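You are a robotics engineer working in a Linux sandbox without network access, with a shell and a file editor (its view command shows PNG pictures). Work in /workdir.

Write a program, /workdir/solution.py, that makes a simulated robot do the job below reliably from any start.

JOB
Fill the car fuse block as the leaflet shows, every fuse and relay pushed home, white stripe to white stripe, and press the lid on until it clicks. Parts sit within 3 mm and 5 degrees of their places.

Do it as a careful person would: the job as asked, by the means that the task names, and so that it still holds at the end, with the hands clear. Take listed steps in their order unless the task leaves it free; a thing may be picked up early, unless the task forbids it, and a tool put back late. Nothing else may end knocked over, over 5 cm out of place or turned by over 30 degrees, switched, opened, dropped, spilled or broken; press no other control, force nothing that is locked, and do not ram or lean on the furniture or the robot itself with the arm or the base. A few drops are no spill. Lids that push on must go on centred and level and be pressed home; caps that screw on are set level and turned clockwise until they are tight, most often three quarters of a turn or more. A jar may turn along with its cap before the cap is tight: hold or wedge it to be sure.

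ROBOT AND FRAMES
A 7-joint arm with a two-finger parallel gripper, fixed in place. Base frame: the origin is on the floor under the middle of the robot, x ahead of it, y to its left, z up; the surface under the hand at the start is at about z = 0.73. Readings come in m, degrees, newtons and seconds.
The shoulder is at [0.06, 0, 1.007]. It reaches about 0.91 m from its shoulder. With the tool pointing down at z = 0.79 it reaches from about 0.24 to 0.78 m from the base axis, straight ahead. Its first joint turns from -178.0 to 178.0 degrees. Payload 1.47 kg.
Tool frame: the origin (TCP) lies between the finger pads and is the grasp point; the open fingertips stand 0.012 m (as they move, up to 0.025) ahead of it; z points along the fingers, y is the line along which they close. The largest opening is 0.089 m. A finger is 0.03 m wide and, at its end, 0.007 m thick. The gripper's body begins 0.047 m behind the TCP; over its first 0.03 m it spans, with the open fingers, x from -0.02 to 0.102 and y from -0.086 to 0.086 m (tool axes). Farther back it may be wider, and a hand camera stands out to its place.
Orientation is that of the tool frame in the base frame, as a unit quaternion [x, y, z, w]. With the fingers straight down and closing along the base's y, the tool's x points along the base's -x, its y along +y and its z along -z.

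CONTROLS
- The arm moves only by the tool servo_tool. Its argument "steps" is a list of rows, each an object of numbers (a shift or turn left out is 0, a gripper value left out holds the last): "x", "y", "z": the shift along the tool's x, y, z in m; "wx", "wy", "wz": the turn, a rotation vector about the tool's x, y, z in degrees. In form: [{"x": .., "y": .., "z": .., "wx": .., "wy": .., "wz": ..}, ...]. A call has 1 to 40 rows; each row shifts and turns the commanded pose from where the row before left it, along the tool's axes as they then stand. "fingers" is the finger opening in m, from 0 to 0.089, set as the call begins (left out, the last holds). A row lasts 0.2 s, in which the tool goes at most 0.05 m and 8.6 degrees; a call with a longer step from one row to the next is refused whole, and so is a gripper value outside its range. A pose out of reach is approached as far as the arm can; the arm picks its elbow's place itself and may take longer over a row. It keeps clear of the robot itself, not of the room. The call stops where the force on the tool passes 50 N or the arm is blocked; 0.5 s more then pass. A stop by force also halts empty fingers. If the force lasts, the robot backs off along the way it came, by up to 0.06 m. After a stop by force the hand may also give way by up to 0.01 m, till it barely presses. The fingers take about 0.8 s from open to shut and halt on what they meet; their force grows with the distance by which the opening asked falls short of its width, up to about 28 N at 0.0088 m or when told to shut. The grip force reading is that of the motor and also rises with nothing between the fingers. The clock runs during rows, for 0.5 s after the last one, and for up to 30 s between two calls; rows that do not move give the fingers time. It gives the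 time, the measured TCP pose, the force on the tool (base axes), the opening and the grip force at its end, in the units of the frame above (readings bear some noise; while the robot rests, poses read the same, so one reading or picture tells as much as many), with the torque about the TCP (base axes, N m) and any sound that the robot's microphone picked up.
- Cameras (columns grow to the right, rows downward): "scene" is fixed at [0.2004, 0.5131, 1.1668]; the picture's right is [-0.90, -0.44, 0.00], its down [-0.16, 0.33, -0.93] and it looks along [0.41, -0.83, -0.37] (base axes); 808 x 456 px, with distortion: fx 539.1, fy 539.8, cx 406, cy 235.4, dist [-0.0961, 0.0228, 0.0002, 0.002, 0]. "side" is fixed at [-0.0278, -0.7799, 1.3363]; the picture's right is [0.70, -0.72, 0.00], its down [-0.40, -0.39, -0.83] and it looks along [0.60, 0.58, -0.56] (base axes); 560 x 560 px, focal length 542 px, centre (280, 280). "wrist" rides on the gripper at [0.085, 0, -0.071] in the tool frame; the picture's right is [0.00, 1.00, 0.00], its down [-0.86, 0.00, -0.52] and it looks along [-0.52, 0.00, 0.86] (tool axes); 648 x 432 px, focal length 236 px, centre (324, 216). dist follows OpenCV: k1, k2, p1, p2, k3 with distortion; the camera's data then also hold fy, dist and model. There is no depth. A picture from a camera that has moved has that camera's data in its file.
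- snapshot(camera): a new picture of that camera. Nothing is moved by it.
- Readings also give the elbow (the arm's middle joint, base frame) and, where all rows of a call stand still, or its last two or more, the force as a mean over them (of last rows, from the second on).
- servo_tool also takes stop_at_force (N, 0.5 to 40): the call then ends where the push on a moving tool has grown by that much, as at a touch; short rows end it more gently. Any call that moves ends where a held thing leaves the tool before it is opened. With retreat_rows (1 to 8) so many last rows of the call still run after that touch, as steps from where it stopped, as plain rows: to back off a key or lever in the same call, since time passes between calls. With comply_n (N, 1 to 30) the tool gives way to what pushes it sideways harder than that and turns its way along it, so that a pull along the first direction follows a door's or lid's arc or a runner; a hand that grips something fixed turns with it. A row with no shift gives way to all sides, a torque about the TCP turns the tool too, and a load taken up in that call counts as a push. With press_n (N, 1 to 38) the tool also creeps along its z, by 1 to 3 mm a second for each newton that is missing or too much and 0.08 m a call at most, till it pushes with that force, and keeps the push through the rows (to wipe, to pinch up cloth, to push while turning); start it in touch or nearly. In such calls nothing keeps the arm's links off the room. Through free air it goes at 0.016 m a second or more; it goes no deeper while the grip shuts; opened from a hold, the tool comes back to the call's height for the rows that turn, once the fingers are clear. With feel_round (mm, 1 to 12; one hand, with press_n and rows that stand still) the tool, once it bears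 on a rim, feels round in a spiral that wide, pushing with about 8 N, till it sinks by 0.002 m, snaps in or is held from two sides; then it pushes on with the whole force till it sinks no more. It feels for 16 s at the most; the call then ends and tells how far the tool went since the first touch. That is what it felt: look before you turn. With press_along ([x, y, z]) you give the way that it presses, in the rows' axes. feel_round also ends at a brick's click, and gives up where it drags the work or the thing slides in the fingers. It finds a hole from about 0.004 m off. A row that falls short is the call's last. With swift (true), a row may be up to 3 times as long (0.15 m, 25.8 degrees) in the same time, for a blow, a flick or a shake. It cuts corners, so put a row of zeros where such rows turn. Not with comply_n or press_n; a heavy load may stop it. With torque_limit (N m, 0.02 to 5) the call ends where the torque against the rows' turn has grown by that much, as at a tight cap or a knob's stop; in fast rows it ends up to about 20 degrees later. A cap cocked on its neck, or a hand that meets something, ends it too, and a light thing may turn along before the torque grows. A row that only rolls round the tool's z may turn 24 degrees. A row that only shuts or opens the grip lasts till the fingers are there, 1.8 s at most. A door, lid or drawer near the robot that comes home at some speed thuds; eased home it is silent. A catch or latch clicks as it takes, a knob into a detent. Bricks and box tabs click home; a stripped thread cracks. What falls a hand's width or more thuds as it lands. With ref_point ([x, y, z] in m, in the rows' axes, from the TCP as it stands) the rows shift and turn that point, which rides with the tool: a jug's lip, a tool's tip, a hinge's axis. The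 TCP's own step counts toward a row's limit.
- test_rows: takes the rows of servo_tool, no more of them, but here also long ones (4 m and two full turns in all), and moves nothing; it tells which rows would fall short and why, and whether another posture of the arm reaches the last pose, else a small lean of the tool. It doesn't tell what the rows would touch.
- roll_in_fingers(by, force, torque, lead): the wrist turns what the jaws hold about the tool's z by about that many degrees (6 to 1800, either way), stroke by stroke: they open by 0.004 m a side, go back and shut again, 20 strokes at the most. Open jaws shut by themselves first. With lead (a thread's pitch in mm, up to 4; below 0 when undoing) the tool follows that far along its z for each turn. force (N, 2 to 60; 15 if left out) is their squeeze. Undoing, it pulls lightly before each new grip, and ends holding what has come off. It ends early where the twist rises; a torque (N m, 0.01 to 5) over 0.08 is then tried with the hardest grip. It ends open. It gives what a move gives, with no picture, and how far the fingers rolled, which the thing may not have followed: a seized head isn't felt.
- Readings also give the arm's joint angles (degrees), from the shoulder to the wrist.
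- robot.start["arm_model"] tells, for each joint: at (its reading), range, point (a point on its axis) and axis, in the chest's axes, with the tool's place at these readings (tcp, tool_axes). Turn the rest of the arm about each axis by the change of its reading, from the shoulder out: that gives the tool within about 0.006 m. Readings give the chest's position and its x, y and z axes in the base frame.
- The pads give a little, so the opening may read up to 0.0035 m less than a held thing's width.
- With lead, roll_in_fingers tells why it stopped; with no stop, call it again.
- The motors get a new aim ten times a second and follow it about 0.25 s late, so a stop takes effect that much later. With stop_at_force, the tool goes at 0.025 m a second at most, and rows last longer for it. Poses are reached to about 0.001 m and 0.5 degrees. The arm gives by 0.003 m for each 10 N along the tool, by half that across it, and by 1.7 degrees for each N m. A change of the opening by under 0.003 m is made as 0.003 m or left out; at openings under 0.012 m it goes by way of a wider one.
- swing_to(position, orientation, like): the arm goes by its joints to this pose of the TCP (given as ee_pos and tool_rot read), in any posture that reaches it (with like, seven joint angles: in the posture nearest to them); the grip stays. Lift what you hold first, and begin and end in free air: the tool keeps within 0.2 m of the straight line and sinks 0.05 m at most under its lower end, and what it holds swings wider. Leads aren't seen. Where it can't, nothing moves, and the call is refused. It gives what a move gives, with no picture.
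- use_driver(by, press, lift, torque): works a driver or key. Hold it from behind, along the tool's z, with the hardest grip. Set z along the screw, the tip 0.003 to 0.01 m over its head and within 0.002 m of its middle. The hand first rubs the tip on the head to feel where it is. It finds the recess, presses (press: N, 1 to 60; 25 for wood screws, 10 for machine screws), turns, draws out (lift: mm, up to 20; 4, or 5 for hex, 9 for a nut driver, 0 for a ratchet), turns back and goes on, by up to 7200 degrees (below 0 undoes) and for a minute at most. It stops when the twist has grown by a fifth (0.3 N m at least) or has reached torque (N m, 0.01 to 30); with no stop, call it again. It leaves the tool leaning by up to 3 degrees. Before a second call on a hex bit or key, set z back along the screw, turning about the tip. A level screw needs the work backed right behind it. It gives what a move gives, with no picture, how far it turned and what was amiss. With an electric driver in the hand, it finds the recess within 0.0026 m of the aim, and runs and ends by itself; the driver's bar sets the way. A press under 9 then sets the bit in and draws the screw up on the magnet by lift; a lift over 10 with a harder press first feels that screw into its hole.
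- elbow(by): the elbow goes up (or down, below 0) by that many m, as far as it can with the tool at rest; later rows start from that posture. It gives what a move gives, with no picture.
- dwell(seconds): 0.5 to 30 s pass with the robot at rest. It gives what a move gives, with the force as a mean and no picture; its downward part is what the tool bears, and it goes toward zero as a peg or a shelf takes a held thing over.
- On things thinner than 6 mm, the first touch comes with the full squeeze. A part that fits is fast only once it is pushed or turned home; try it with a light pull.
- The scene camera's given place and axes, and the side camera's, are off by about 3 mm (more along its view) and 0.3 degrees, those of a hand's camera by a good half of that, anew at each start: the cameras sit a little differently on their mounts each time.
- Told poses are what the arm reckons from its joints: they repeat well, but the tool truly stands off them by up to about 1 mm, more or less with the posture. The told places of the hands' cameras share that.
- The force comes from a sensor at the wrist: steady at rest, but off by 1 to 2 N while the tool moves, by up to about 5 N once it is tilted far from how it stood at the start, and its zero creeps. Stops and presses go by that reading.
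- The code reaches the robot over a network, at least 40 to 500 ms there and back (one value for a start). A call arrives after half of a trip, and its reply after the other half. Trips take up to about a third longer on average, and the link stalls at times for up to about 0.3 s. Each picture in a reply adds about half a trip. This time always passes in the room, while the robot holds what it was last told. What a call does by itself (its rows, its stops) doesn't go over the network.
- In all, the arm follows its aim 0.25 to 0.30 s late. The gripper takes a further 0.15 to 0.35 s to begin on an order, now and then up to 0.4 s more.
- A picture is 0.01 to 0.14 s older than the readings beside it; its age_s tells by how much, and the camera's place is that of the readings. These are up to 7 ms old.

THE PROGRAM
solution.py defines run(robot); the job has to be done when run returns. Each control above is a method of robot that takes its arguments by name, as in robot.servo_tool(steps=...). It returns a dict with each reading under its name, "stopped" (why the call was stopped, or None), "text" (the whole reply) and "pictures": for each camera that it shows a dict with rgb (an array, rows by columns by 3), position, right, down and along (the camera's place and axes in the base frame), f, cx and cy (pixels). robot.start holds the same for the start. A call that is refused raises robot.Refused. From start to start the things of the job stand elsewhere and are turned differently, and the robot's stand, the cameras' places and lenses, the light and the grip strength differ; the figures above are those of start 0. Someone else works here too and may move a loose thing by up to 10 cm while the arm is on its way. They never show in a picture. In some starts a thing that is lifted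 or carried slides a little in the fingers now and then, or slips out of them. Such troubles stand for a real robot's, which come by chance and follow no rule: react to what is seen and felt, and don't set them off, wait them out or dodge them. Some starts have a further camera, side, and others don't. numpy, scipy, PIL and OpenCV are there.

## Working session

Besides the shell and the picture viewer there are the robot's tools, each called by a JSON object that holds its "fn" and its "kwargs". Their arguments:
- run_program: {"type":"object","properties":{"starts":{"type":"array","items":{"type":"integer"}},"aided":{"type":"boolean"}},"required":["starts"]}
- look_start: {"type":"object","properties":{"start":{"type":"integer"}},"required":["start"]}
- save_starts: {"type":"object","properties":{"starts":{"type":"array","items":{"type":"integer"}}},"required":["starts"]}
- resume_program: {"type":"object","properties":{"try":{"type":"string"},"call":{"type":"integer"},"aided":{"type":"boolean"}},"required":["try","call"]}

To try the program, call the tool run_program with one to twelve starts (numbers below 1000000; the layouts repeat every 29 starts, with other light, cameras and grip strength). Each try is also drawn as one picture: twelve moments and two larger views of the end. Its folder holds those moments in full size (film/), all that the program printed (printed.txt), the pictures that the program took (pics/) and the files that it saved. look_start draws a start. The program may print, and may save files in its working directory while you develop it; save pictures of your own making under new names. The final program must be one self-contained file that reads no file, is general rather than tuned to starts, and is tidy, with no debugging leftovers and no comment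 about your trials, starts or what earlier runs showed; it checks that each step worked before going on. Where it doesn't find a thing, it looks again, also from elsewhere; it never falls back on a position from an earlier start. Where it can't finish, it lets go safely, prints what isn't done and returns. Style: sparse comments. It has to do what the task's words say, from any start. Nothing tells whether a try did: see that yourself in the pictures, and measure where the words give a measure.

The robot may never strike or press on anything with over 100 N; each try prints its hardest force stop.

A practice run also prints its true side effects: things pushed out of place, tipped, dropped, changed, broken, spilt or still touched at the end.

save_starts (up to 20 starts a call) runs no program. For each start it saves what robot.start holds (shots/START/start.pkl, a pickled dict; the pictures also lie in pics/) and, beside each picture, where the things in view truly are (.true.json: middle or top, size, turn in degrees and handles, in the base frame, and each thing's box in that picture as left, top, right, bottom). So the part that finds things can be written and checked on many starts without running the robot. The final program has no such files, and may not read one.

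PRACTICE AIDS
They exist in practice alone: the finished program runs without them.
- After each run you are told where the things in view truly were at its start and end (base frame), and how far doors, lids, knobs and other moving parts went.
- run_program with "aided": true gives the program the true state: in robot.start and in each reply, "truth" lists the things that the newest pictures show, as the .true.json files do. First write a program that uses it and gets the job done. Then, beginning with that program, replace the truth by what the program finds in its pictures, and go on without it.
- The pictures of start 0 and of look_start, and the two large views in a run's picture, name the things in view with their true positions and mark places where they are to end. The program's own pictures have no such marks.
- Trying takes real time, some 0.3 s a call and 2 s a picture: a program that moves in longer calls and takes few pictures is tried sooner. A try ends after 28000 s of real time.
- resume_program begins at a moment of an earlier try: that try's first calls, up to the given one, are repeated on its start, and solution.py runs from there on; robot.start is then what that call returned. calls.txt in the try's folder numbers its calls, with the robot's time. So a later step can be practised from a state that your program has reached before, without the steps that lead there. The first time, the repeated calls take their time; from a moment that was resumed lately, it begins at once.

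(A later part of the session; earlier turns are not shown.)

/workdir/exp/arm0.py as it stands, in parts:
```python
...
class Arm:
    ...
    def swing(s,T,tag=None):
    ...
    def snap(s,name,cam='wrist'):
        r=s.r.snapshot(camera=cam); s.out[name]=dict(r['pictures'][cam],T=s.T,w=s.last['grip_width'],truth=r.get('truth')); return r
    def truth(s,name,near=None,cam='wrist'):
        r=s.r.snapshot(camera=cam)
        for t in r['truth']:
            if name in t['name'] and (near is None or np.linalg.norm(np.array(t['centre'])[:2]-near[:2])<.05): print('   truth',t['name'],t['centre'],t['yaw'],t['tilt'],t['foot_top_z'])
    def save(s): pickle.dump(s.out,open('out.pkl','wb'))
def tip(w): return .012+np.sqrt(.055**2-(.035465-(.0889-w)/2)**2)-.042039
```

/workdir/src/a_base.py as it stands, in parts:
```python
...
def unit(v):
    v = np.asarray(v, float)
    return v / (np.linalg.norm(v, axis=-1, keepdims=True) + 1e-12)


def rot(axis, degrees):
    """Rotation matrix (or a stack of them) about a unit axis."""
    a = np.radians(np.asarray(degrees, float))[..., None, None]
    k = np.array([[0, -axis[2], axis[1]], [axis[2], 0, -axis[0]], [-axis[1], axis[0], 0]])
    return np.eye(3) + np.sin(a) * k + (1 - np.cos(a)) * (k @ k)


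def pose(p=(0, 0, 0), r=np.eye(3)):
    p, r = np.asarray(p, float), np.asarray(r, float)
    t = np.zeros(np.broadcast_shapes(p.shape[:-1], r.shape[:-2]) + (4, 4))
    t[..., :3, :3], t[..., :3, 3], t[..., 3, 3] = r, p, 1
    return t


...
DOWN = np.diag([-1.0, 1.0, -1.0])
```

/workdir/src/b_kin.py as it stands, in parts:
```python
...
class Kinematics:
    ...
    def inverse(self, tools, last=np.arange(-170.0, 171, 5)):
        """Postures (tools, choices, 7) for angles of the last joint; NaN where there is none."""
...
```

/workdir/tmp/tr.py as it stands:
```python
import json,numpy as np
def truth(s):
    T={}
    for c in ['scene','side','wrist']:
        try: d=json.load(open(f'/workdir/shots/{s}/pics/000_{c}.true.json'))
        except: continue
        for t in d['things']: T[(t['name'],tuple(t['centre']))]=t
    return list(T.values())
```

{"fn": "run_program", "kwargs": {"starts": [0], "aided": true}}

```text
start 0: the program ran to its end; ended at 358 s after 170 calls; force stops 0; side effects: fb fuse2 is still touched; picture: runs/006_start0/film.png
truly, at the start (base frame, m): car fuse block middle [0.628, -0.282, 0.75], turned -19.0 degrees; green maxi fuse middle [0.739, -0.111, 0.734], turned -134.0 degrees; red maxi fuse middle [0.605, -0.126, 0.743], turned -20.0 degrees; yellow maxi fuse middle [0.579, 0.013, 0.758], turned -151.0 degrees; orange maxi fuse middle [0.491, -0.042, 0.74], turned -31.0 degrees; yellow maxi fuse middle [0.72, 0.079, 0.734], turned -55.0 degrees; orange maxi fuse middle [0.571, 0.09, 0.734], turned 0.0 degrees; blue maxi fuse middle [0.732, -0.015, 0.737], turned 65.0 degrees; green maxi fuse middle [0.499, -0.141, 0.741], turned -17.0 degrees; grey cube relay middle [0.48, -0.091, 0.748], turned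 168.0 degrees; black cube relay middle [0.677, -0.165, 0.744], turned -89.0 degrees; black cube relay middle [0.508, 0.052, 0.744], turned -113.0 degrees; purple cube relay middle [0.649, 0.073, 0.744], turned 123.0 degrees; fuse block lid middle [0.484, -0.538, 0.758], turned -15.0 degrees; fuse and relay board middle [0.607, -0.052, 0.742], turned -90.0 degrees
truly, at the end (base frame, m): car fuse block middle [0.627, -0.281, 0.75], turned -19.0 degrees; green maxi fuse middle [0.739, -0.111, 0.734], turned -134.0 degrees; red maxi fuse middle [0.602, -0.126, 0.743], turned -20.0 degrees; yellow maxi fuse middle [0.646, -0.293, 0.876], turned 161.0 degrees; orange maxi fuse middle [0.488, -0.041, 0.74], turned -30.0 degrees; yellow maxi fuse middle [0.72, 0.079, 0.734], turned -55.0 degrees; orange maxi fuse middle [0.571, 0.09, 0.734], turned 0.0 degrees; blue maxi fuse middle [0.733, -0.015, 0.734], turned 65.0 degrees; green maxi fuse middle [0.498, -0.142, 0.741], turned -16.0 degrees; grey cube relay middle [0.478, -0.091, 0.748], turned 170.0 degrees; black cube relay middle [0.677, -0.165, 0.744], turned -89.0 degrees; black cube relay middle [0.508, 0.052, 0.744], turned -113.0 degrees; purple cube relay middle [0.649, 0.073, 0.744], turned 123.0 degrees; fuse block lid middle [0.484, -0.538, 0.758], turned -15.0 degrees; fuse block leaflet middle [0.935, -0.311, 0.863], turned -92.0 degrees; fuse and relay board middle [0.604, -0.052, 0.742], turned -90.0 degrees
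 0.1 -0.9] [ 0.   -0.11 -0.04] F [2.7, -1.7, -0.3] w 0.0296 0.1  
   truth yellow maxi fuse [0.579, 0.013, 0.858] -151.0 1 [0.841, 0.875]
board 0 0 pos [ 0.4  0.4 -5.9] F [-0.4  0.1 -0.3] 
board 0 0.5 pos [ 0.   0.6 -6.4] F [-0.1  0.3 -0.1] 
board 0 -0.5 pos [ 0.2 -0.2 -6.5] F [-0.2  0.1  0.4] 
board 0 1 pos [  0.2   3.  -13.1] F [  1.   -2.6 -10.1] 
board 0 -1 pos [-0.1 -1.1 -7.2] F [-0.1  0.7  0.5] 
board 0 1.5 pos [ -0.2   2.8 -13.4] F [-0.8 -1.4 -8.3] 
board 0 -1.5 pos [ 0.  -1.3 -7.7] F [-0.1  0.3  0.1] 
board 0 2 pos [ -0.2   3.1 -13. ] F [ 0.  -2.2 -8. ] 
board 0 -2 pos [-0.1 -1.9 -8.5] F [-0.1  0.6  0.3] 
board 0 3 pos [ -0.1   4.2 -12.8] F [-0.6 -1.2 -6.8] 
board 0 -3 pos [-0.5 -2.8 -9.4] F [-0.2  0.7  0. ] 
board 1 0 pos [  1.    1.3 -13. ] F [ 0.  -0.8 -5.6] 
board -1 0 pos [ -1.1   1.1 -13.1] F [ 0.3 -1.2 -5.7] 
board 2 0 pos [  1.7   0.9 -12.9] F [-1.  -1.6 -5.6] 
board -2 0 pos [ -1.6   0.6 -13.1] F [ 0.2 -1.  -4.3] 
board 3 0 pos [  2.9   0.6 -13. ] F [-0.2 -0.9 -4.3] 
board -3 0 pos [ -3.    0.6 -13.1] F [ 0.1 -0.9 -3.6] 
   truth yellow maxi fuse [0.579, -0.051, 0.78] 90.0 1 [0.763, 0.798]
block 0 0 pos [  0.08  -0.47 -10.3 ] F [ 2.85  0.27 -6.6 ] 
block 0 0.5 pos [  0.05  -0.24 -10.5 ] F [ 0.31 -0.64 -5.2 ] 
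block 0 -0.5 pos [ -0.36  -0.52 -10.6 ] F [ 2.09  0.22 -5.9 ] 
block 0 1 pos [ -0.03   0.11 -10.4 ] F [ 1.12 -1.35 -5.4 ] 
block 0 -1 pos [  0.05  -0.56 -10.6 ] F [ 0.77  1.   -4.8 ] 
block 0 1.5 pos [ -1.72   1.33 -17.2 ] F [  3.65   0.74 -12.4 ] 
block 0 -1.5 pos [ -2.06  -2.05 -17.1 ] F [  3.68   0.51 -12.5 ] 
block 0 2 pos [ -1.69   1.43 -17.1 ] F [  1.81   0.32 -11.  ] 
block 0 -2 pos [ -2.06  -2.36 -17.1 ] F [ 1.26 -0.34 -9.7 ] 
block 0 3 pos [ -1.7   2.6 -17.2] F [  2.24  -0.26 -10.7 ] 
block 0 -3 pos [ -1.48  -3.42 -17.  ] F [  2.51   0.5  -10.7 ] 
block 1 -0.5 pos [  0.4   -0.47 -11.2 ] F [-0.41  0.35 -3.5 ] 
block -1 -0.5 pos [ -1.03  -0.61 -16.4 ] F [ 4.81  0.43 -9.4 ] 
block 2 -0.5 pos [  0.94  -0.45 -13.3 ] F [-1.62 -0.39 -3.7 ] 
block -2 -0.5 pos [ -3.06  -0.96 -17.  ] F [ 1.33  0.17 -7.7 ] 
block 3 -0.5 pos [  1.41  -0.3  -14.4 ] F [-2.76 -0.62 -4.4 ] 
block -3 -0.5 pos [ -4.32  -0.62 -16.8 ] F [ 0.95  0.3  -7.7 ] 
   truth yellow maxi fuse [0.649, -0.295, 0.792] 161.0 0 [0.775, 0.81]
dict_keys(['stopped', 'text', 'time_s', 'ee_pos', 'tool_rot', 'wrist_force', 'moment', 'grip_width', 'grip_force', 'joint angles', 'elbow', "joints allow a turn about the tool's z of", 'chest position', 'chest axes', 'truth', 'pictures'])
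```

```bash
cd /workdir; cat runs/006_start0/printed.txt | head -36| cut -c1-230
```

```text
touch [0. 1. 0.] 0 camz 0.00 15.2 [0.5499, 0.2503, 0.7548] err [-0.1  0.3 19.8] [-0.23  0.   -0.11] F [0.3, -0.3, 0.4] w 0.0296 0.0 stopped in row 16: the force on the tool changed by as much as was asked; the commanded pose now l
  up 17.8 [0.5502, 0.2497, 0.7936] err [ 0.3 -0.6 -1.2] [-0.11  0.    0.  ] F [-0.1, -0.4, -0.1] w 0.0296 0.0  
touch [0. 1. 0.] 15 camz -0.26 29.1 [0.5501, 0.2497, 0.7575] err [ 0.1 -0.3 22.5] [-0.3  -0.11  0.23] F [0.6, -0.7, 0.4] w 0.0296 0.1 stopped in row 14: the force on the tool changed by as much as was asked; the commanded pose now
  up 30.9 [0.5499, 0.2493, 0.798] err [-0.2 -0.4  0.5] [-0.08 -0.08 -0.01] F [1.0, -0.8, -0.2] w 0.0296 0.1  
touch [0. 1. 0.] 30 camz -0.50 37.5 [0.55, 0.2502, 0.7588] err [ 0.   0.2 23.8] [-0.08 -0.04 -0.18] F [2.2, -1.0, 0.2] w 0.0296 0.1 stopped in row 13: the force on the tool changed by as much as was asked; the commanded pose now l
  up 39.3 [0.55, 0.2501, 0.7988] err [ 0.  -0.1 -0. ] [0.   0.16 0.04] F [1.8, -1.3, -0.2] w 0.0296 0.1  
touch [0. 1. 0.] 45 camz -0.71 45.9 [0.5495, 0.2498, 0.7581] err [-0.5 -0.2 23.1] [-0.1  -0.03  0.07] F [2.6, -1.8, -0.3] w 0.0296 0.1 stopped in row 13: the force on the tool changed by as much as was asked; the commanded pose no
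  up 47.7 [0.5499, 0.2499, 0.7977] err [ 0.4  0.1 -0.4] [0. 0. 0.] F [3.1, -1.8, -0.7] w 0.0296 0.0  
touch [0. 1. 0.] 55 camz -0.82 54.3 [0.5501, 0.2501, 0.7704] err [ 0.1  0.1 35.4] [-0.28  0.07 -0.14] F [3.4, -1.8, -0.3] w 0.0296 0.0 stopped in row 15: the force on the tool changed by as much as was asked; the commanded pose no
  up 56.2 [0.5495, 0.2508, 0.8102] err [-0.6  0.7 -0.2] [0.11 0.03 0.11] F [3.8, -1.8, -0.6] w 0.0296 0.0  
touch [0. 1. 0.] -15 camz 0.26 64.2 [0.5495, 0.2501, 0.7579] err [-0.5  0.1 22.9] [0.04 0.01 0.06] F [-0.2, -0.6, 0.4] w 0.0296 0.1 stopped in row 14: the force on the tool changed by as much as was asked; the commanded pose now l
  up 66.0 [0.549, 0.2499, 0.798] err [-0.5 -0.2  0.1] [0. 0. 0.] F [-0.4, -0.1, 0.0] w 0.0296 0.0  
touch [0. 1. 0.] -30 camz 0.50 73.0 [0.5505, 0.2497, 0.7588] err [ 0.5 -0.3 23.8] [-0.18  0.13  0.09] F [0.1, -0.7, -0.3] w 0.0296 0.1 stopped in row 14: the force on the tool changed by as much as was asked; the commanded pose no
  up 74.8 [0.5499, 0.25, 0.7985] err [-0.6  0.3 -0.3] [-0.11  0.01 -0.03] F [0.3, -0.1, -0.6] w 0.0296 0.2  
touch [0. 1. 0.] -45 camz 0.71 81.8 [0.5501, 0.25, 0.7584] err [ 0.1  0.  23.4] [0.09 0.15 0.22] F [0.0, -0.8, 0.0] w 0.0296 0.4 stopped in row 15: the force on the tool changed by as much as was asked; the commanded pose now lies
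  up 83.6 [0.5494, 0.25, 0.7979] err [-0.7  0.  -0.5] [ 0.04 -0.   -0.11] F [0.5, -0.4, -0.8] w 0.0296 0.0  
touch [0. 1. 0.] -60 camz 0.87 92.7 [0.5488, 0.2505, 0.7553] err [-1.2  0.5 20.3] [-0.04  0.29  0.02] F [0.7, -0.6, -0.4] w 0.0296 0.1 stopped in row 26: the force on the tool changed by as much as was asked; the commanded pose no
  up 94.6 [0.5491, 0.2504, 0.7949] err [ 0.3 -0.1 -0.4] [ 0.06 -0.01 -0.1 ] F [0.6, -1.0, -0.9] w 0.0296 0.0  
touch [0. 1. 0.] -70 camz 0.94 103.4 [0.55, 0.2506, 0.7534] err [ 0.   0.6 18.4] [-0.08  0.11  0.14] F [1.6, -0.7, -1.0] w 0.0296 0.1 stopped in row 27: the force on the tool changed by as much as was asked; the commanded pose now
  up 105.3 [0.5496, 0.2495, 0.7934] err [-0.4 -1.1  0. ] [-0.03 -0.06 -0.17] F [1.3, -0.8, -1.7] w 0.0296 0.0  
touch [0. 1. 0.] -77 camz 0.97 112.7 [0.5498, 0.25, 0.7652] err [-0.2  0.  30.2] [-0.15  0.05  0.06] F [1.8, -0.7, -1.5] w 0.0296 0.0 stopped in row 20: the force on the tool changed by as much as was asked; the commanded pose now
  up 114.5 [0.5495, 0.2502, 0.8053] err [-0.3  0.2  0.1] [-0.01 -0.16 -0.  ] F [2.1, -0.8, -1.3] w 0.0296 0.0  
touch [1. 0. 0.] 20 camz 0.00 123.8 [0.5504, 0.2501, 0.7602] err [ 0.4  0.1 25.2] [ 0.04 -0.04  0.23] F [1.0, -0.7, 0.1] w 0.0296 0.1 stopped in row 12: the force on the tool changed by as much as was asked; the commanded pose now
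  up 125.7 [0.55, 0.2504, 0.8] err [-0.4  0.3 -0.2] [0. 0. 0.] F [1.0, -0.8, -0.3] w 0.0296 0.1  
touch [1. 0. 0.] 40 camz 0.00 131.9 [0.5501, 0.2494, 0.7623] err [ 0.1 -0.6 27.3] [-0.01  0.    0.  ] F [2.2, -1.2, 0.2] w 0.0296 0.1 stopped in row 11: the force on the tool changed by as much as was asked; the commanded pose now
  up 133.7 [0.5502, 0.2495, 0.8014] err [ 0.1  0.1 -0.9] [ 0.   -0.11 -0.04] F [2.7, -1.7, -0.3] w 0.0296 0.1  
   truth yellow maxi fuse [0.579, 0.013, 0.858] -151.0 1 [0.841, 0.875]
board 0 0 pos [ 0.4  0.4 -5.9] F [-0.4  0.1 -0.3] 
board 0 0.5 pos [ 0.   0.6 -6.4] F [-0.1  0.3 -0.1] 
board 0 -0.5 pos [ 0.2 -0.2 -6.5] F [-0.2  0.1  0.4] 
board 0 1 pos [  0.2   3.  -13.1] F [  1.   -2.6 -10.1] 
board 0 -1 pos [-0.1 -1.1 -7.2] F [-0.1  0.7  0.5] 
board 0 1.5 pos [ -0.2   2.8 -13.4] F [-0.8 -1.4 -8.3] 
board 0 -1.5 pos [ 0.  -1.3 -7.7] F [-0.1  0.3  0.1] 
board 0 2 pos [ -0.2   3.1 -13. ] F [ 0.  -2.2 -8. ] 
board 0 -2 pos [-0.1 -1.9 -8.5] F [-0.1  0.6  0.3] 
```

```bash
cd /workdir; grep -m1 -o 'stopped in row.*' runs/006_start0/printed.txt
cat > exp/e3.py <<'E'
CAM=pose([.085,0,-.071],np.array([[0,1,0],[-.8557,0,-.5175],[-.5175,0,.8557]]).T)
def run(robot):
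    a=Arm(robot); S=a.kin.shoulder
    tr={t['name']:t for t in robot.start['truth']}
    def view(c,off,h,psi,tilt,name):
        c=np.array(c[:2]); az=np.degrees(np.arctan2(*(c-S[:2])[::-1]))
        R=rot(Z,az+psi+180)@DOWN@rot(Y,tilt)
        d=rot(Z,az+psi)[:,0]
        for back in np.arange(0,.3,.02):
            p=np.r_[c,.73+h]+off*d-back*rot(Z,az)[:,0]
            T=pose(p-R@CAM[:3,3],R)
            Q=a.kin.inverse(T[None])[0]; Q=Q[(np.minimum(Q-a.kin.low,a.kin.high-Q).min(1)>8)&(Q[:,3]>45)&(np.abs(Q[:,2])<40)]
            if len(Q): break
        a.swing(T); r=a.snap(name); a.out[name]['cmd']=T; a.out[name]['q']=a.q
        tr.update({t['name']:t for t in r['truth']})
    b=np.array(tr['car fuse block']['centre'])
    u=unit((b-S)[:2])
    view(S[:2]+.53*(rot(Z,-15)[:2,:2]@u),0,.42,0,31,'high0')
    view(S[:2]+.53*(rot(Z,15)[:2,:2]@u),0,.42,0,31,'high1')
    parts=np.array([t['centre'] for t in robot.start['truth'] if 'maxi' in t['name'] or 'cube' in t['name']])
    c=tr['fuse and relay board']['centre'] if 'fuse and relay board' in tr else (parts.min(0)+parts.max(0))/2
    for i,psi in enumerate(range(-150,151,60)): view(c,.13,.19,psi,10,f'ring{i}')
    for i,psi in enumerate((80,-80)): view(b,.04,.19,psi,12,f'block{i}')
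    for i,psi in enumerate((-30,30)): view(tr['fuse block lid']['centre'],-.08,.25,psi,40,f'lid{i}')
    a.out['start']=robot.start; a.save()
E
cat src/a_base.py src/b_kin.py exp/arm0.py exp/e3.py > solution.py; python3 -c "
exec(open('solution.py').read())
print(rot(Z,180)@DOWN@rot(Y,31)@CAM[:3,:3])"
```

```text
stopped in row 16: the force on the tool changed by as much as was asked; the commanded pose now lies on the row's line, as far along as the tool got ["stopped in row 16: the force on the tool changed by as much as was asked; the commanded pose now lies on the row's line, as far along as the tool got"]
[[-0. -1. -0.]
 [-1.  0.  0.]
 [ 0.  0. -1.]]
```

{"fn": "run_program", "kwargs": {"starts": [0,1,2,3,4,8], "aided": true}}

```text
start 0: the program ran to its end; ended at 43 s after 24 calls; force stops 0; side effects: none; picture: runs/007_start0/film.png
truly, at the start (base frame, m): car fuse block middle [0.628, -0.282, 0.75], turned -19.0 degrees; green maxi fuse middle [0.739, -0.111, 0.734], turned -134.0 degrees; red maxi fuse middle [0.605, -0.126, 0.743], turned -20.0 degrees; yellow maxi fuse middle [0.579, 0.013, 0.758], turned -151.0 degrees; orange maxi fuse middle [0.491, -0.042, 0.74], turned -31.0 degrees; yellow maxi fuse middle [0.72, 0.079, 0.734], turned -55.0 degrees; orange maxi fuse middle [0.571, 0.09, 0.734], turned 0.0 degrees; blue maxi fuse middle [0.732, -0.015, 0.737], turned 65.0 degrees; green maxi fuse middle [0.499, -0.141, 0.741], turned -17.0 degrees; grey cube relay middle [0.48, -0.091, 0.748], turned 168.0 degrees; black cube relay middle [0.677, -0.165, 0.744], turned -89.0 degrees; black cube relay middle [0.508, 0.052, 0.744], turned -113.0 degrees; purple cube relay middle [0.649, 0.073, 0.744], turned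 123.0 degrees; fuse block lid middle [0.484, -0.538, 0.758], turned -15.0 degrees; fuse and relay board middle [0.607, -0.052, 0.742], turned -90.0 degrees
truly, at the end (base frame, m): car fuse block middle [0.628, -0.282, 0.75], turned -19.0 degrees; green maxi fuse middle [0.739, -0.111, 0.734], turned -134.0 degrees; red maxi fuse middle [0.605, -0.126, 0.743], turned -20.0 degrees; yellow maxi fuse middle [0.579, 0.013, 0.758], turned -151.0 degrees; orange maxi fuse middle [0.491, -0.042, 0.74], turned -31.0 degrees; yellow maxi fuse middle [0.72, 0.079, 0.734], turned -55.0 degrees; orange maxi fuse middle [0.571, 0.09, 0.734], turned 0.0 degrees; blue maxi fuse middle [0.732, -0.015, 0.737], turned 65.0 degrees; green maxi fuse middle [0.499, -0.141, 0.741], turned -17.0 degrees; grey cube relay middle [0.48, -0.091, 0.748], turned 168.0 degrees; black cube relay middle [0.677, -0.165, 0.744], turned -89.0 degrees; black cube relay middle [0.508, 0.052, 0.744], turned -113.0 degrees; purple cube relay middle [0.649, 0.073, 0.744], turned 123.0 degrees; fuse block lid middle [0.484, -0.538, 0.758], turned -15.0 degrees

start 1: the program ran to its end; ended at 39 s after 24 calls; force stops 0; side effects: none; picture: runs/007_start1/film.png
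truly, at the start (base frame, m): car fuse block middle [0.538, -0.177, 0.75], turned 36.0 degrees; green maxi fuse middle [0.548, -0.014, 0.743], turned 167.0 degrees; red maxi fuse middle [0.614, -0.045, 0.738], turned 9.0 degrees; yellow maxi fuse middle [0.72, 0.026, 0.738], turned 91.0 degrees; orange maxi fuse middle [0.511, -0.022, 0.756], turned 99.0 degrees; yellow maxi fuse middle [0.588, 0.163, 0.734], turned 126.0 degrees; orange maxi fuse middle [0.725, -0.005, 0.74], turned -11.0 degrees; blue maxi fuse middle [0.706, 0.167, 0.734], turned -100.0 degrees; green maxi fuse middle [0.64, 0.095, 0.758], turned 75.0 degrees; grey cube relay middle [0.531, 0.161, 0.744], turned 25.0 degrees; black cube relay middle [0.469, 0.034, 0.748], turned 179.0 degrees; black cube relay middle [0.714, -0.083, 0.744], turned 132.0 degrees; purple cube relay middle [0.662, 0.003, 0.753], turned -12.0 degrees; fuse block lid middle [0.585, -0.425, 0.758], turned -88.0 degrees; fuse and relay board middle [0.607, 0.048, 0.742], turned -90.0 degrees
truly, at the end (base frame, m): car fuse block middle [0.538, -0.177, 0.75], turned 36.0 degrees; green maxi fuse middle [0.548, -0.014, 0.743], turned 167.0 degrees; red maxi fuse middle [0.614, -0.045, 0.738], turned 9.0 degrees; yellow maxi fuse middle [0.72, 0.026, 0.738], turned 91.0 degrees; orange maxi fuse middle [0.511, -0.022, 0.756], turned 99.0 degrees; yellow maxi fuse middle [0.588, 0.163, 0.734], turned 126.0 degrees; orange maxi fuse middle [0.725, -0.005, 0.74], turned -11.0 degrees; blue maxi fuse middle [0.706, 0.167, 0.734], turned -100.0 degrees; green maxi fuse middle [0.64, 0.095, 0.758], turned 75.0 degrees; grey cube relay middle [0.531, 0.161, 0.744], turned 25.0 degrees; black cube relay middle [0.469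, 0.034, 0.748], turned 179.0 degrees; black cube relay middle [0.714, -0.083, 0.744], turned 132.0 degrees; purple cube relay middle [0.662, 0.003, 0.753], turned -12.0 degrees; fuse block lid middle [0.585, -0.425, 0.758], turned -88.0 degrees

start 2: the program ran to its end; ended at 36 s after 24 calls; force stops 0; side effects: none; picture: runs/007_start2/film.png
truly, at the start (base frame, m): car fuse block middle [0.673, 0.161, 0.75], turned 60.0 degrees; green maxi fuse middle [0.611, 0.4, 0.743], turned 25.0 degrees; red maxi fuse middle [0.484, 0.372, 0.743], turned 34.0 degrees; yellow maxi fuse middle [0.66, 0.359, 0.735], turned 15.0 degrees; orange maxi fuse middle [0.7, 0.385, 0.734], turned 82.0 degrees; yellow maxi fuse middle [0.367, 0.41, 0.734], turned -2.0 degrees; orange maxi fuse middle [0.471, 0.289, 0.74], turned 2.0 degrees; blue maxi fuse middle [0.568, 0.468, 0.751], turned -135.0 degrees; green maxi fuse middle [0.634, 0.336, 0.734], turned -72.0 degrees; grey cube relay middle [0.444, 0.491, 0.744], turned 69.0 degrees; black cube relay middle [0.432, 0.431, 0.744], turned 128.0 degrees; black cube relay middle [0.529, 0.534, 0.744], turned -84.0 degrees; purple cube relay middle [0.665, 0.446, 0.749], turned 0.0 degrees; fuse block lid middle [0.92, 0.054, 0.758], turned 133.0 degrees; fuse and relay board middle [0.537, 0.392, 0.742], turned -45.0 degrees
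truly, at the end (base frame, m): car fuse block middle [0.673, 0.161, 0.75], turned 60.0 degrees; green maxi fuse middle [0.611, 0.4, 0.743], turned 25.0 degrees; red maxi fuse middle [0.484, 0.372, 0.743], turned 34.0 degrees; yellow maxi fuse middle [0.66, 0.359, 0.735], turned 15.0 degrees; orange maxi fuse middle [0.7, 0.385, 0.734], turned 82.0 degrees; yellow maxi fuse middle [0.367, 0.41, 0.734], turned -2.0 degrees; orange maxi fuse middle [0.471, 0.289, 0.74], turned 2.0 degrees; blue maxi fuse middle [0.568, 0.468, 0.751], turned -135.0 degrees; green maxi fuse middle [0.634, 0.336, 0.734], turned -72.0 degrees; grey cube relay middle [0.444, 0.491, 0.744], turned 69.0 degrees; black cube relay middle [0.432, 0.431, 0.744], turned 128.0 degrees; black cube relay middle [0.529, 0.534, 0.744], turned -84.0 degrees; purple cube relay middle [0.665, 0.446, 0.749], turned 0.0 degrees; fuse block lid middle [0.92, 0.054, 0.758], turned 133.0 degrees; fuse block leaflet middle [0.941, 0.409, 0.863], turned -35.0 degrees

start 3: the program ran to its end; ended at 39 s after 24 calls; force stops 0; side effects: none; picture: runs/007_start3/film.png
truly, at the start (base frame, m): car fuse block middle [0.637, 0.306, 0.75], turned 89.0 degrees; green maxi fuse middle [0.453, 0.47, 0.743], turned -137.0 degrees; red maxi fuse middle [0.551, 0.537, 0.738], turned 135.0 degrees; yellow maxi fuse middle [0.445, 0.584, 0.738], turned -40.0 degrees; orange maxi fuse middle [0.503, 0.599, 0.737], turned 157.0 degrees; yellow maxi fuse middle [0.309, 0.455, 0.734], turned -122.0 degrees; orange maxi fuse middle [0.372, 0.522, 0.734], turned 137.0 degrees; blue maxi fuse middle [0.538, 0.402, 0.738], turned 60.0 degrees; green maxi fuse middle [0.418, 0.347, 0.739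], turned -128.0 degrees; grey cube relay middle [0.442, 0.527, 0.761], turned 135.0 degrees; black cube relay middle [0.418, 0.43, 0.753], turned 137.0 degrees; black cube relay middle [0.482, 0.566, 0.761], turned 135.0 degrees; purple cube relay middle [0.323, 0.51, 0.744], turned -25.0 degrees; fuse block lid middle [0.841, 0.083, 0.758], turned -70.0 degrees; fuse and relay board middle [0.466, 0.463, 0.742], turned -45.0 degrees
truly, at the end (base frame, m): car fuse block middle [0.637, 0.306, 0.75], turned 89.0 degrees; green maxi fuse middle [0.453, 0.47, 0.743], turned -137.0 degrees; red maxi fuse middle [0.551, 0.537, 0.738], turned 135.0 degrees; yellow maxi fuse middle [0.445, 0.584, 0.738], turned -40.0 degrees; orange maxi fuse middle [0.503, 0.599, 0.737], turned 157.0 degrees; yellow maxi fuse middle [0.309, 0.455, 0.734], turned -122.0 degrees; orange maxi fuse middle [0.372, 0.522, 0.734], turned 137.0 degrees; blue maxi fuse middle [0.538, 0.402, 0.738], turned 60.0 degrees; green maxi fuse middle [0.418, 0.347, 0.739], turned -128.0 degrees; grey cube relay middle [0.442, 0.527, 0.761], turned 135.0 degrees; black cube relay middle [0.418, 0.43, 0.753], turned 137.0 degrees; black cube relay middle [0.482, 0.566, 0.761], turned 135.0 degrees; purple cube relay middle [0.323, 0.51, 0.744], turned -25.0 degrees; fuse block lid middle [0.841, 0.083, 0.758], turned -70.0 degrees; fuse block leaflet middle [0.896, 0.437, 0.863], turned -47.0 degrees

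start 4: the program ran to its end; ended at 36 s after 24 calls; force stops 0; side effects: none; picture: runs/007_start4/film.png
truly, at the start (base frame, m): car fuse block middle [0.576, 0.209, 0.75], turned -128.0 degrees; green maxi fuse middle [0.506, 0.603, 0.734], turned -73.0 degrees; red maxi fuse middle [0.572, 0.366, 0.739], turned -37.0 degrees; yellow maxi fuse middle [0.51, 0.34, 0.743], turned 24.0 degrees; orange maxi fuse middle [0.664, 0.449, 0.734], turned -52.0 degrees; yellow maxi fuse middle [0.482, 0.282, 0.739], turned -129.0 degrees; orange maxi fuse middle [0.579, 0.544, 0.734], turned -59.0 degrees; blue maxi fuse middle [0.427, 0.334, 0.738], turned -23.0 degrees; green maxi fuse middle [0.629, 0.396, 0.734], turned -158.0 degrees; grey cube relay middle [0.39, 0.501, 0.744], turned -81.0 degrees; black cube relay middle [0.462, 0.554, 0.744], turned 143.0 degrees; black cube relay middle [0.336, 0.434, 0.744], turned 96.0 degrees; purple cube relay middle [0.495, 0.433, 0.753], turned 165.0 degrees; fuse block lid middle [0.77, 0.069, 0.758], turned -88.0 degrees
truly, at the end (base frame, m): car fuse block middle [0.576, 0.209, 0.75], turned -128.0 degrees; green maxi fuse middle [0.506, 0.603, 0.734], turned -73.0 degrees; red maxi fuse middle [0.572, 0.366, 0.739], turned -37.0 degrees; yellow maxi fuse middle [0.51, 0.34, 0.743], turned 24.0 degrees; orange maxi fuse middle [0.664, 0.449, 0.734], turned -52.0 degrees; yellow maxi fuse middle [0.482, 0.282, 0.739], turned -129.0 degrees; orange maxi fuse middle [0.579, 0.544, 0.734], turned -59.0 degrees; blue maxi fuse middle [0.427, 0.334, 0.738], turned -23.0 degrees; green maxi fuse middle [0.629, 0.396, 0.734], turned -158.0 degrees; grey cube relay middle [0.39, 0.501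, 0.744], turned -81.0 degrees; black cube relay middle [0.462, 0.554, 0.744], turned 143.0 degrees; black cube relay middle [0.336, 0.434, 0.744], turned 96.0 degrees; purple cube relay middle [0.495, 0.433, 0.753], turned 165.0 degrees; fuse block lid middle [0.77, 0.069, 0.758], turned -88.0 degrees

start 8: the program ran to its end; ended at 37 s after 24 calls; force stops 0; side effects: none; picture: runs/007_start8/film.png
truly, at the start (base frame, m): car fuse block middle [0.516, -0.284, 0.75], turned -165.0 degrees; green maxi fuse middle [0.68, 0.028, 0.753], turned 20.0 degrees; red maxi fuse middle [0.647, -0.115, 0.734], turned -131.0 degrees; yellow maxi fuse middle [0.641, 0.075, 0.758], turned 112.0 degrees; orange maxi fuse middle [0.486, -0.082, 0.738], turned 20.0 degrees; yellow maxi fuse middle [0.488, 0.067, 0.739], turned -15.0 degrees; orange maxi fuse middle [0.665, -0.051, 0.743], turned 8.0 degrees; blue maxi fuse middle [0.49, 0.021, 0.739], turned -9.0 degrees; green maxi fuse middle [0.602, -0.02, 0.743], turned 171.0 degrees; grey cube relay middle [0.697, 0.114, 0.744], turned 130.0 degrees; black cube relay middle [0.56, 0.125, 0.744], turned -133.0 degrees; black cube relay middle [0.745, -0.047, 0.744], turned 17.0 degrees; purple cube relay middle [0.552, 0.006, 0.753], turned -2.0 degrees; fuse block lid middle [0.594, -0.517, 0.758], turned 168.0 degrees; fuse and relay board middle [0.607, -0.002, 0.742], turned -90.0 degrees
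truly, at the end (base frame, m): car fuse block middle [0.516, -0.284, 0.75], turned -165.0 degrees; green maxi fuse middle [0.68, 0.028, 0.753], turned 20.0 degrees; red maxi fuse middle [0.647, -0.115, 0.734], turned -131.0 degrees; yellow maxi fuse middle [0.641, 0.075, 0.758], turned 112.0 degrees; orange maxi fuse middle [0.486, -0.082, 0.738], turned 20.0 degrees; yellow maxi fuse middle [0.488, 0.067, 0.739], turned -15.0 degrees; orange maxi fuse middle [0.665, -0.051, 0.743], turned 8.0 degrees; blue maxi fuse middle [0.49, 0.021, 0.739], turned -9.0 degrees; green maxi fuse middle [0.602, -0.02, 0.743], turned 171.0 degrees; grey cube relay middle [0.697, 0.114, 0.744], turned 130.0 degrees; black cube relay middle [0.56, 0.125, 0.744], turned -133.0 degrees; black cube relay middle [0.745, -0.047, 0.744], turned 17.0 degrees; purple cube relay middle [0.552, 0.006, 0.753], turned -2.0 degrees; fuse block lid middle [0.594, -0.517, 0.758], turned 168.0 degrees
```

```bash
cd /workdir; ls runs
```

```text
003_start0
004_start21
005_start0
006_start0
007_start0
007_start1
007_start2
007_start3
007_start4
007_start8
```

```bash
cd /workdir; mkdir -p data; for d in runs/007_start*; do cp $d/out.pkl data/s${d##*start}.pkl; done; python3 - <<'E'
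import sys; sys.path.insert(0,'tmp')
from ut import *
o=pickle.load(open('data/s2.pkl','rb'))
ns=['high0','ring0','ring1','ring2','block0','lid0']
I=[o[n]['rgb'][...,::-1] for n in ns]
cv2.imwrite('tmp/m.png',np.vstack([np.hstack(I[i*2:i*2+2]) for i in range(3)]))
for n in o:
    if n!='start':
        T=o[n]['cmd']; c=o[n]; print(n,1000*T[:3,:3].T@(c['position']-T[:3,3]),T[:3,:3].T@c['along'],T[:3,:3].T@c['right'])
E
```

```text
high0 [ 86.7865  -0.533  -70.8599] [-0.5191 -0.0029  0.8547] [0.001 1.    0.004]
high1 [ 86.5714   0.5535 -70.9891] [-0.5158 -0.004   0.8567] [-0.0017  1.      0.0036]
ring0 [ 86.9572  -1.2222 -71.2641] [-0.518   0.0038  0.8553] [ 0.0012  1.     -0.0037]
ring1 [ 87.089   -1.1684 -70.7332] [-0.5217  0.0003  0.8532] [0.0011 1.0001 0.0003]
ring2 [ 86.3972  -0.9863 -70.6521] [-0.5198 -0.0025  0.8543] [0.0013 0.9999 0.0037]
ring3 [ 85.9195  -1.2804 -71.0409] [-0.5159 -0.0009  0.8566] [0.0011 1.     0.0017]
ring4 [ 86.0569  -1.3538 -70.7121] [-0.5131  0.0029  0.8583] [ 0.0024  1.     -0.0018]
ring5 [ 86.661   -0.9536 -71.0118] [-0.5168  0.0002  0.8562] [-0.0009  1.     -0.0008]
block0 [ 87.4062  -0.816  -71.2042] [-0.5153 -0.0015  0.857 ] [-0.0018  1.      0.0006]
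block1 [ 86.891   -1.7463 -70.9048] [-0.5213  0.003   0.8534] [ 0.0019  0.9999 -0.0024]
lid0 [ 86.5101  -1.3911 -71.6909] [-0.5184 -0.0027  0.8551] [0.0018 1.     0.0044]
lid1 [ 87.0784  -1.2074 -71.6057] [-0.519  -0.0016  0.8548] [-0.002   1.      0.0008]
```

View /workdir/tmp/m.png

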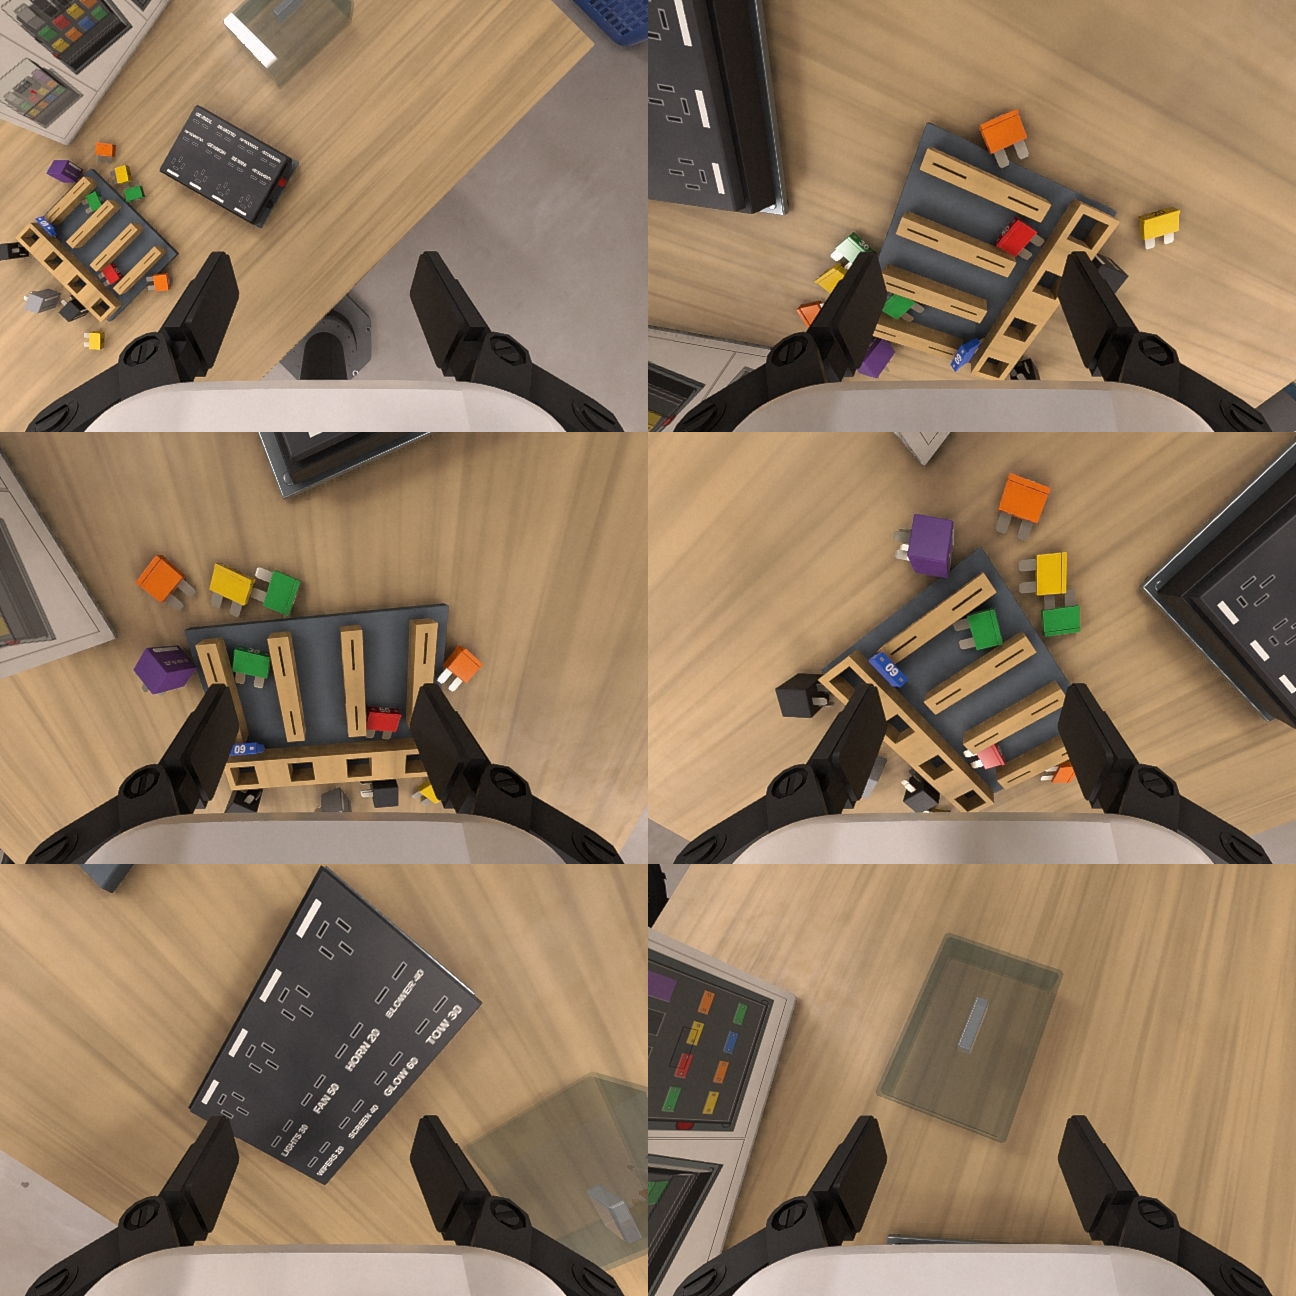

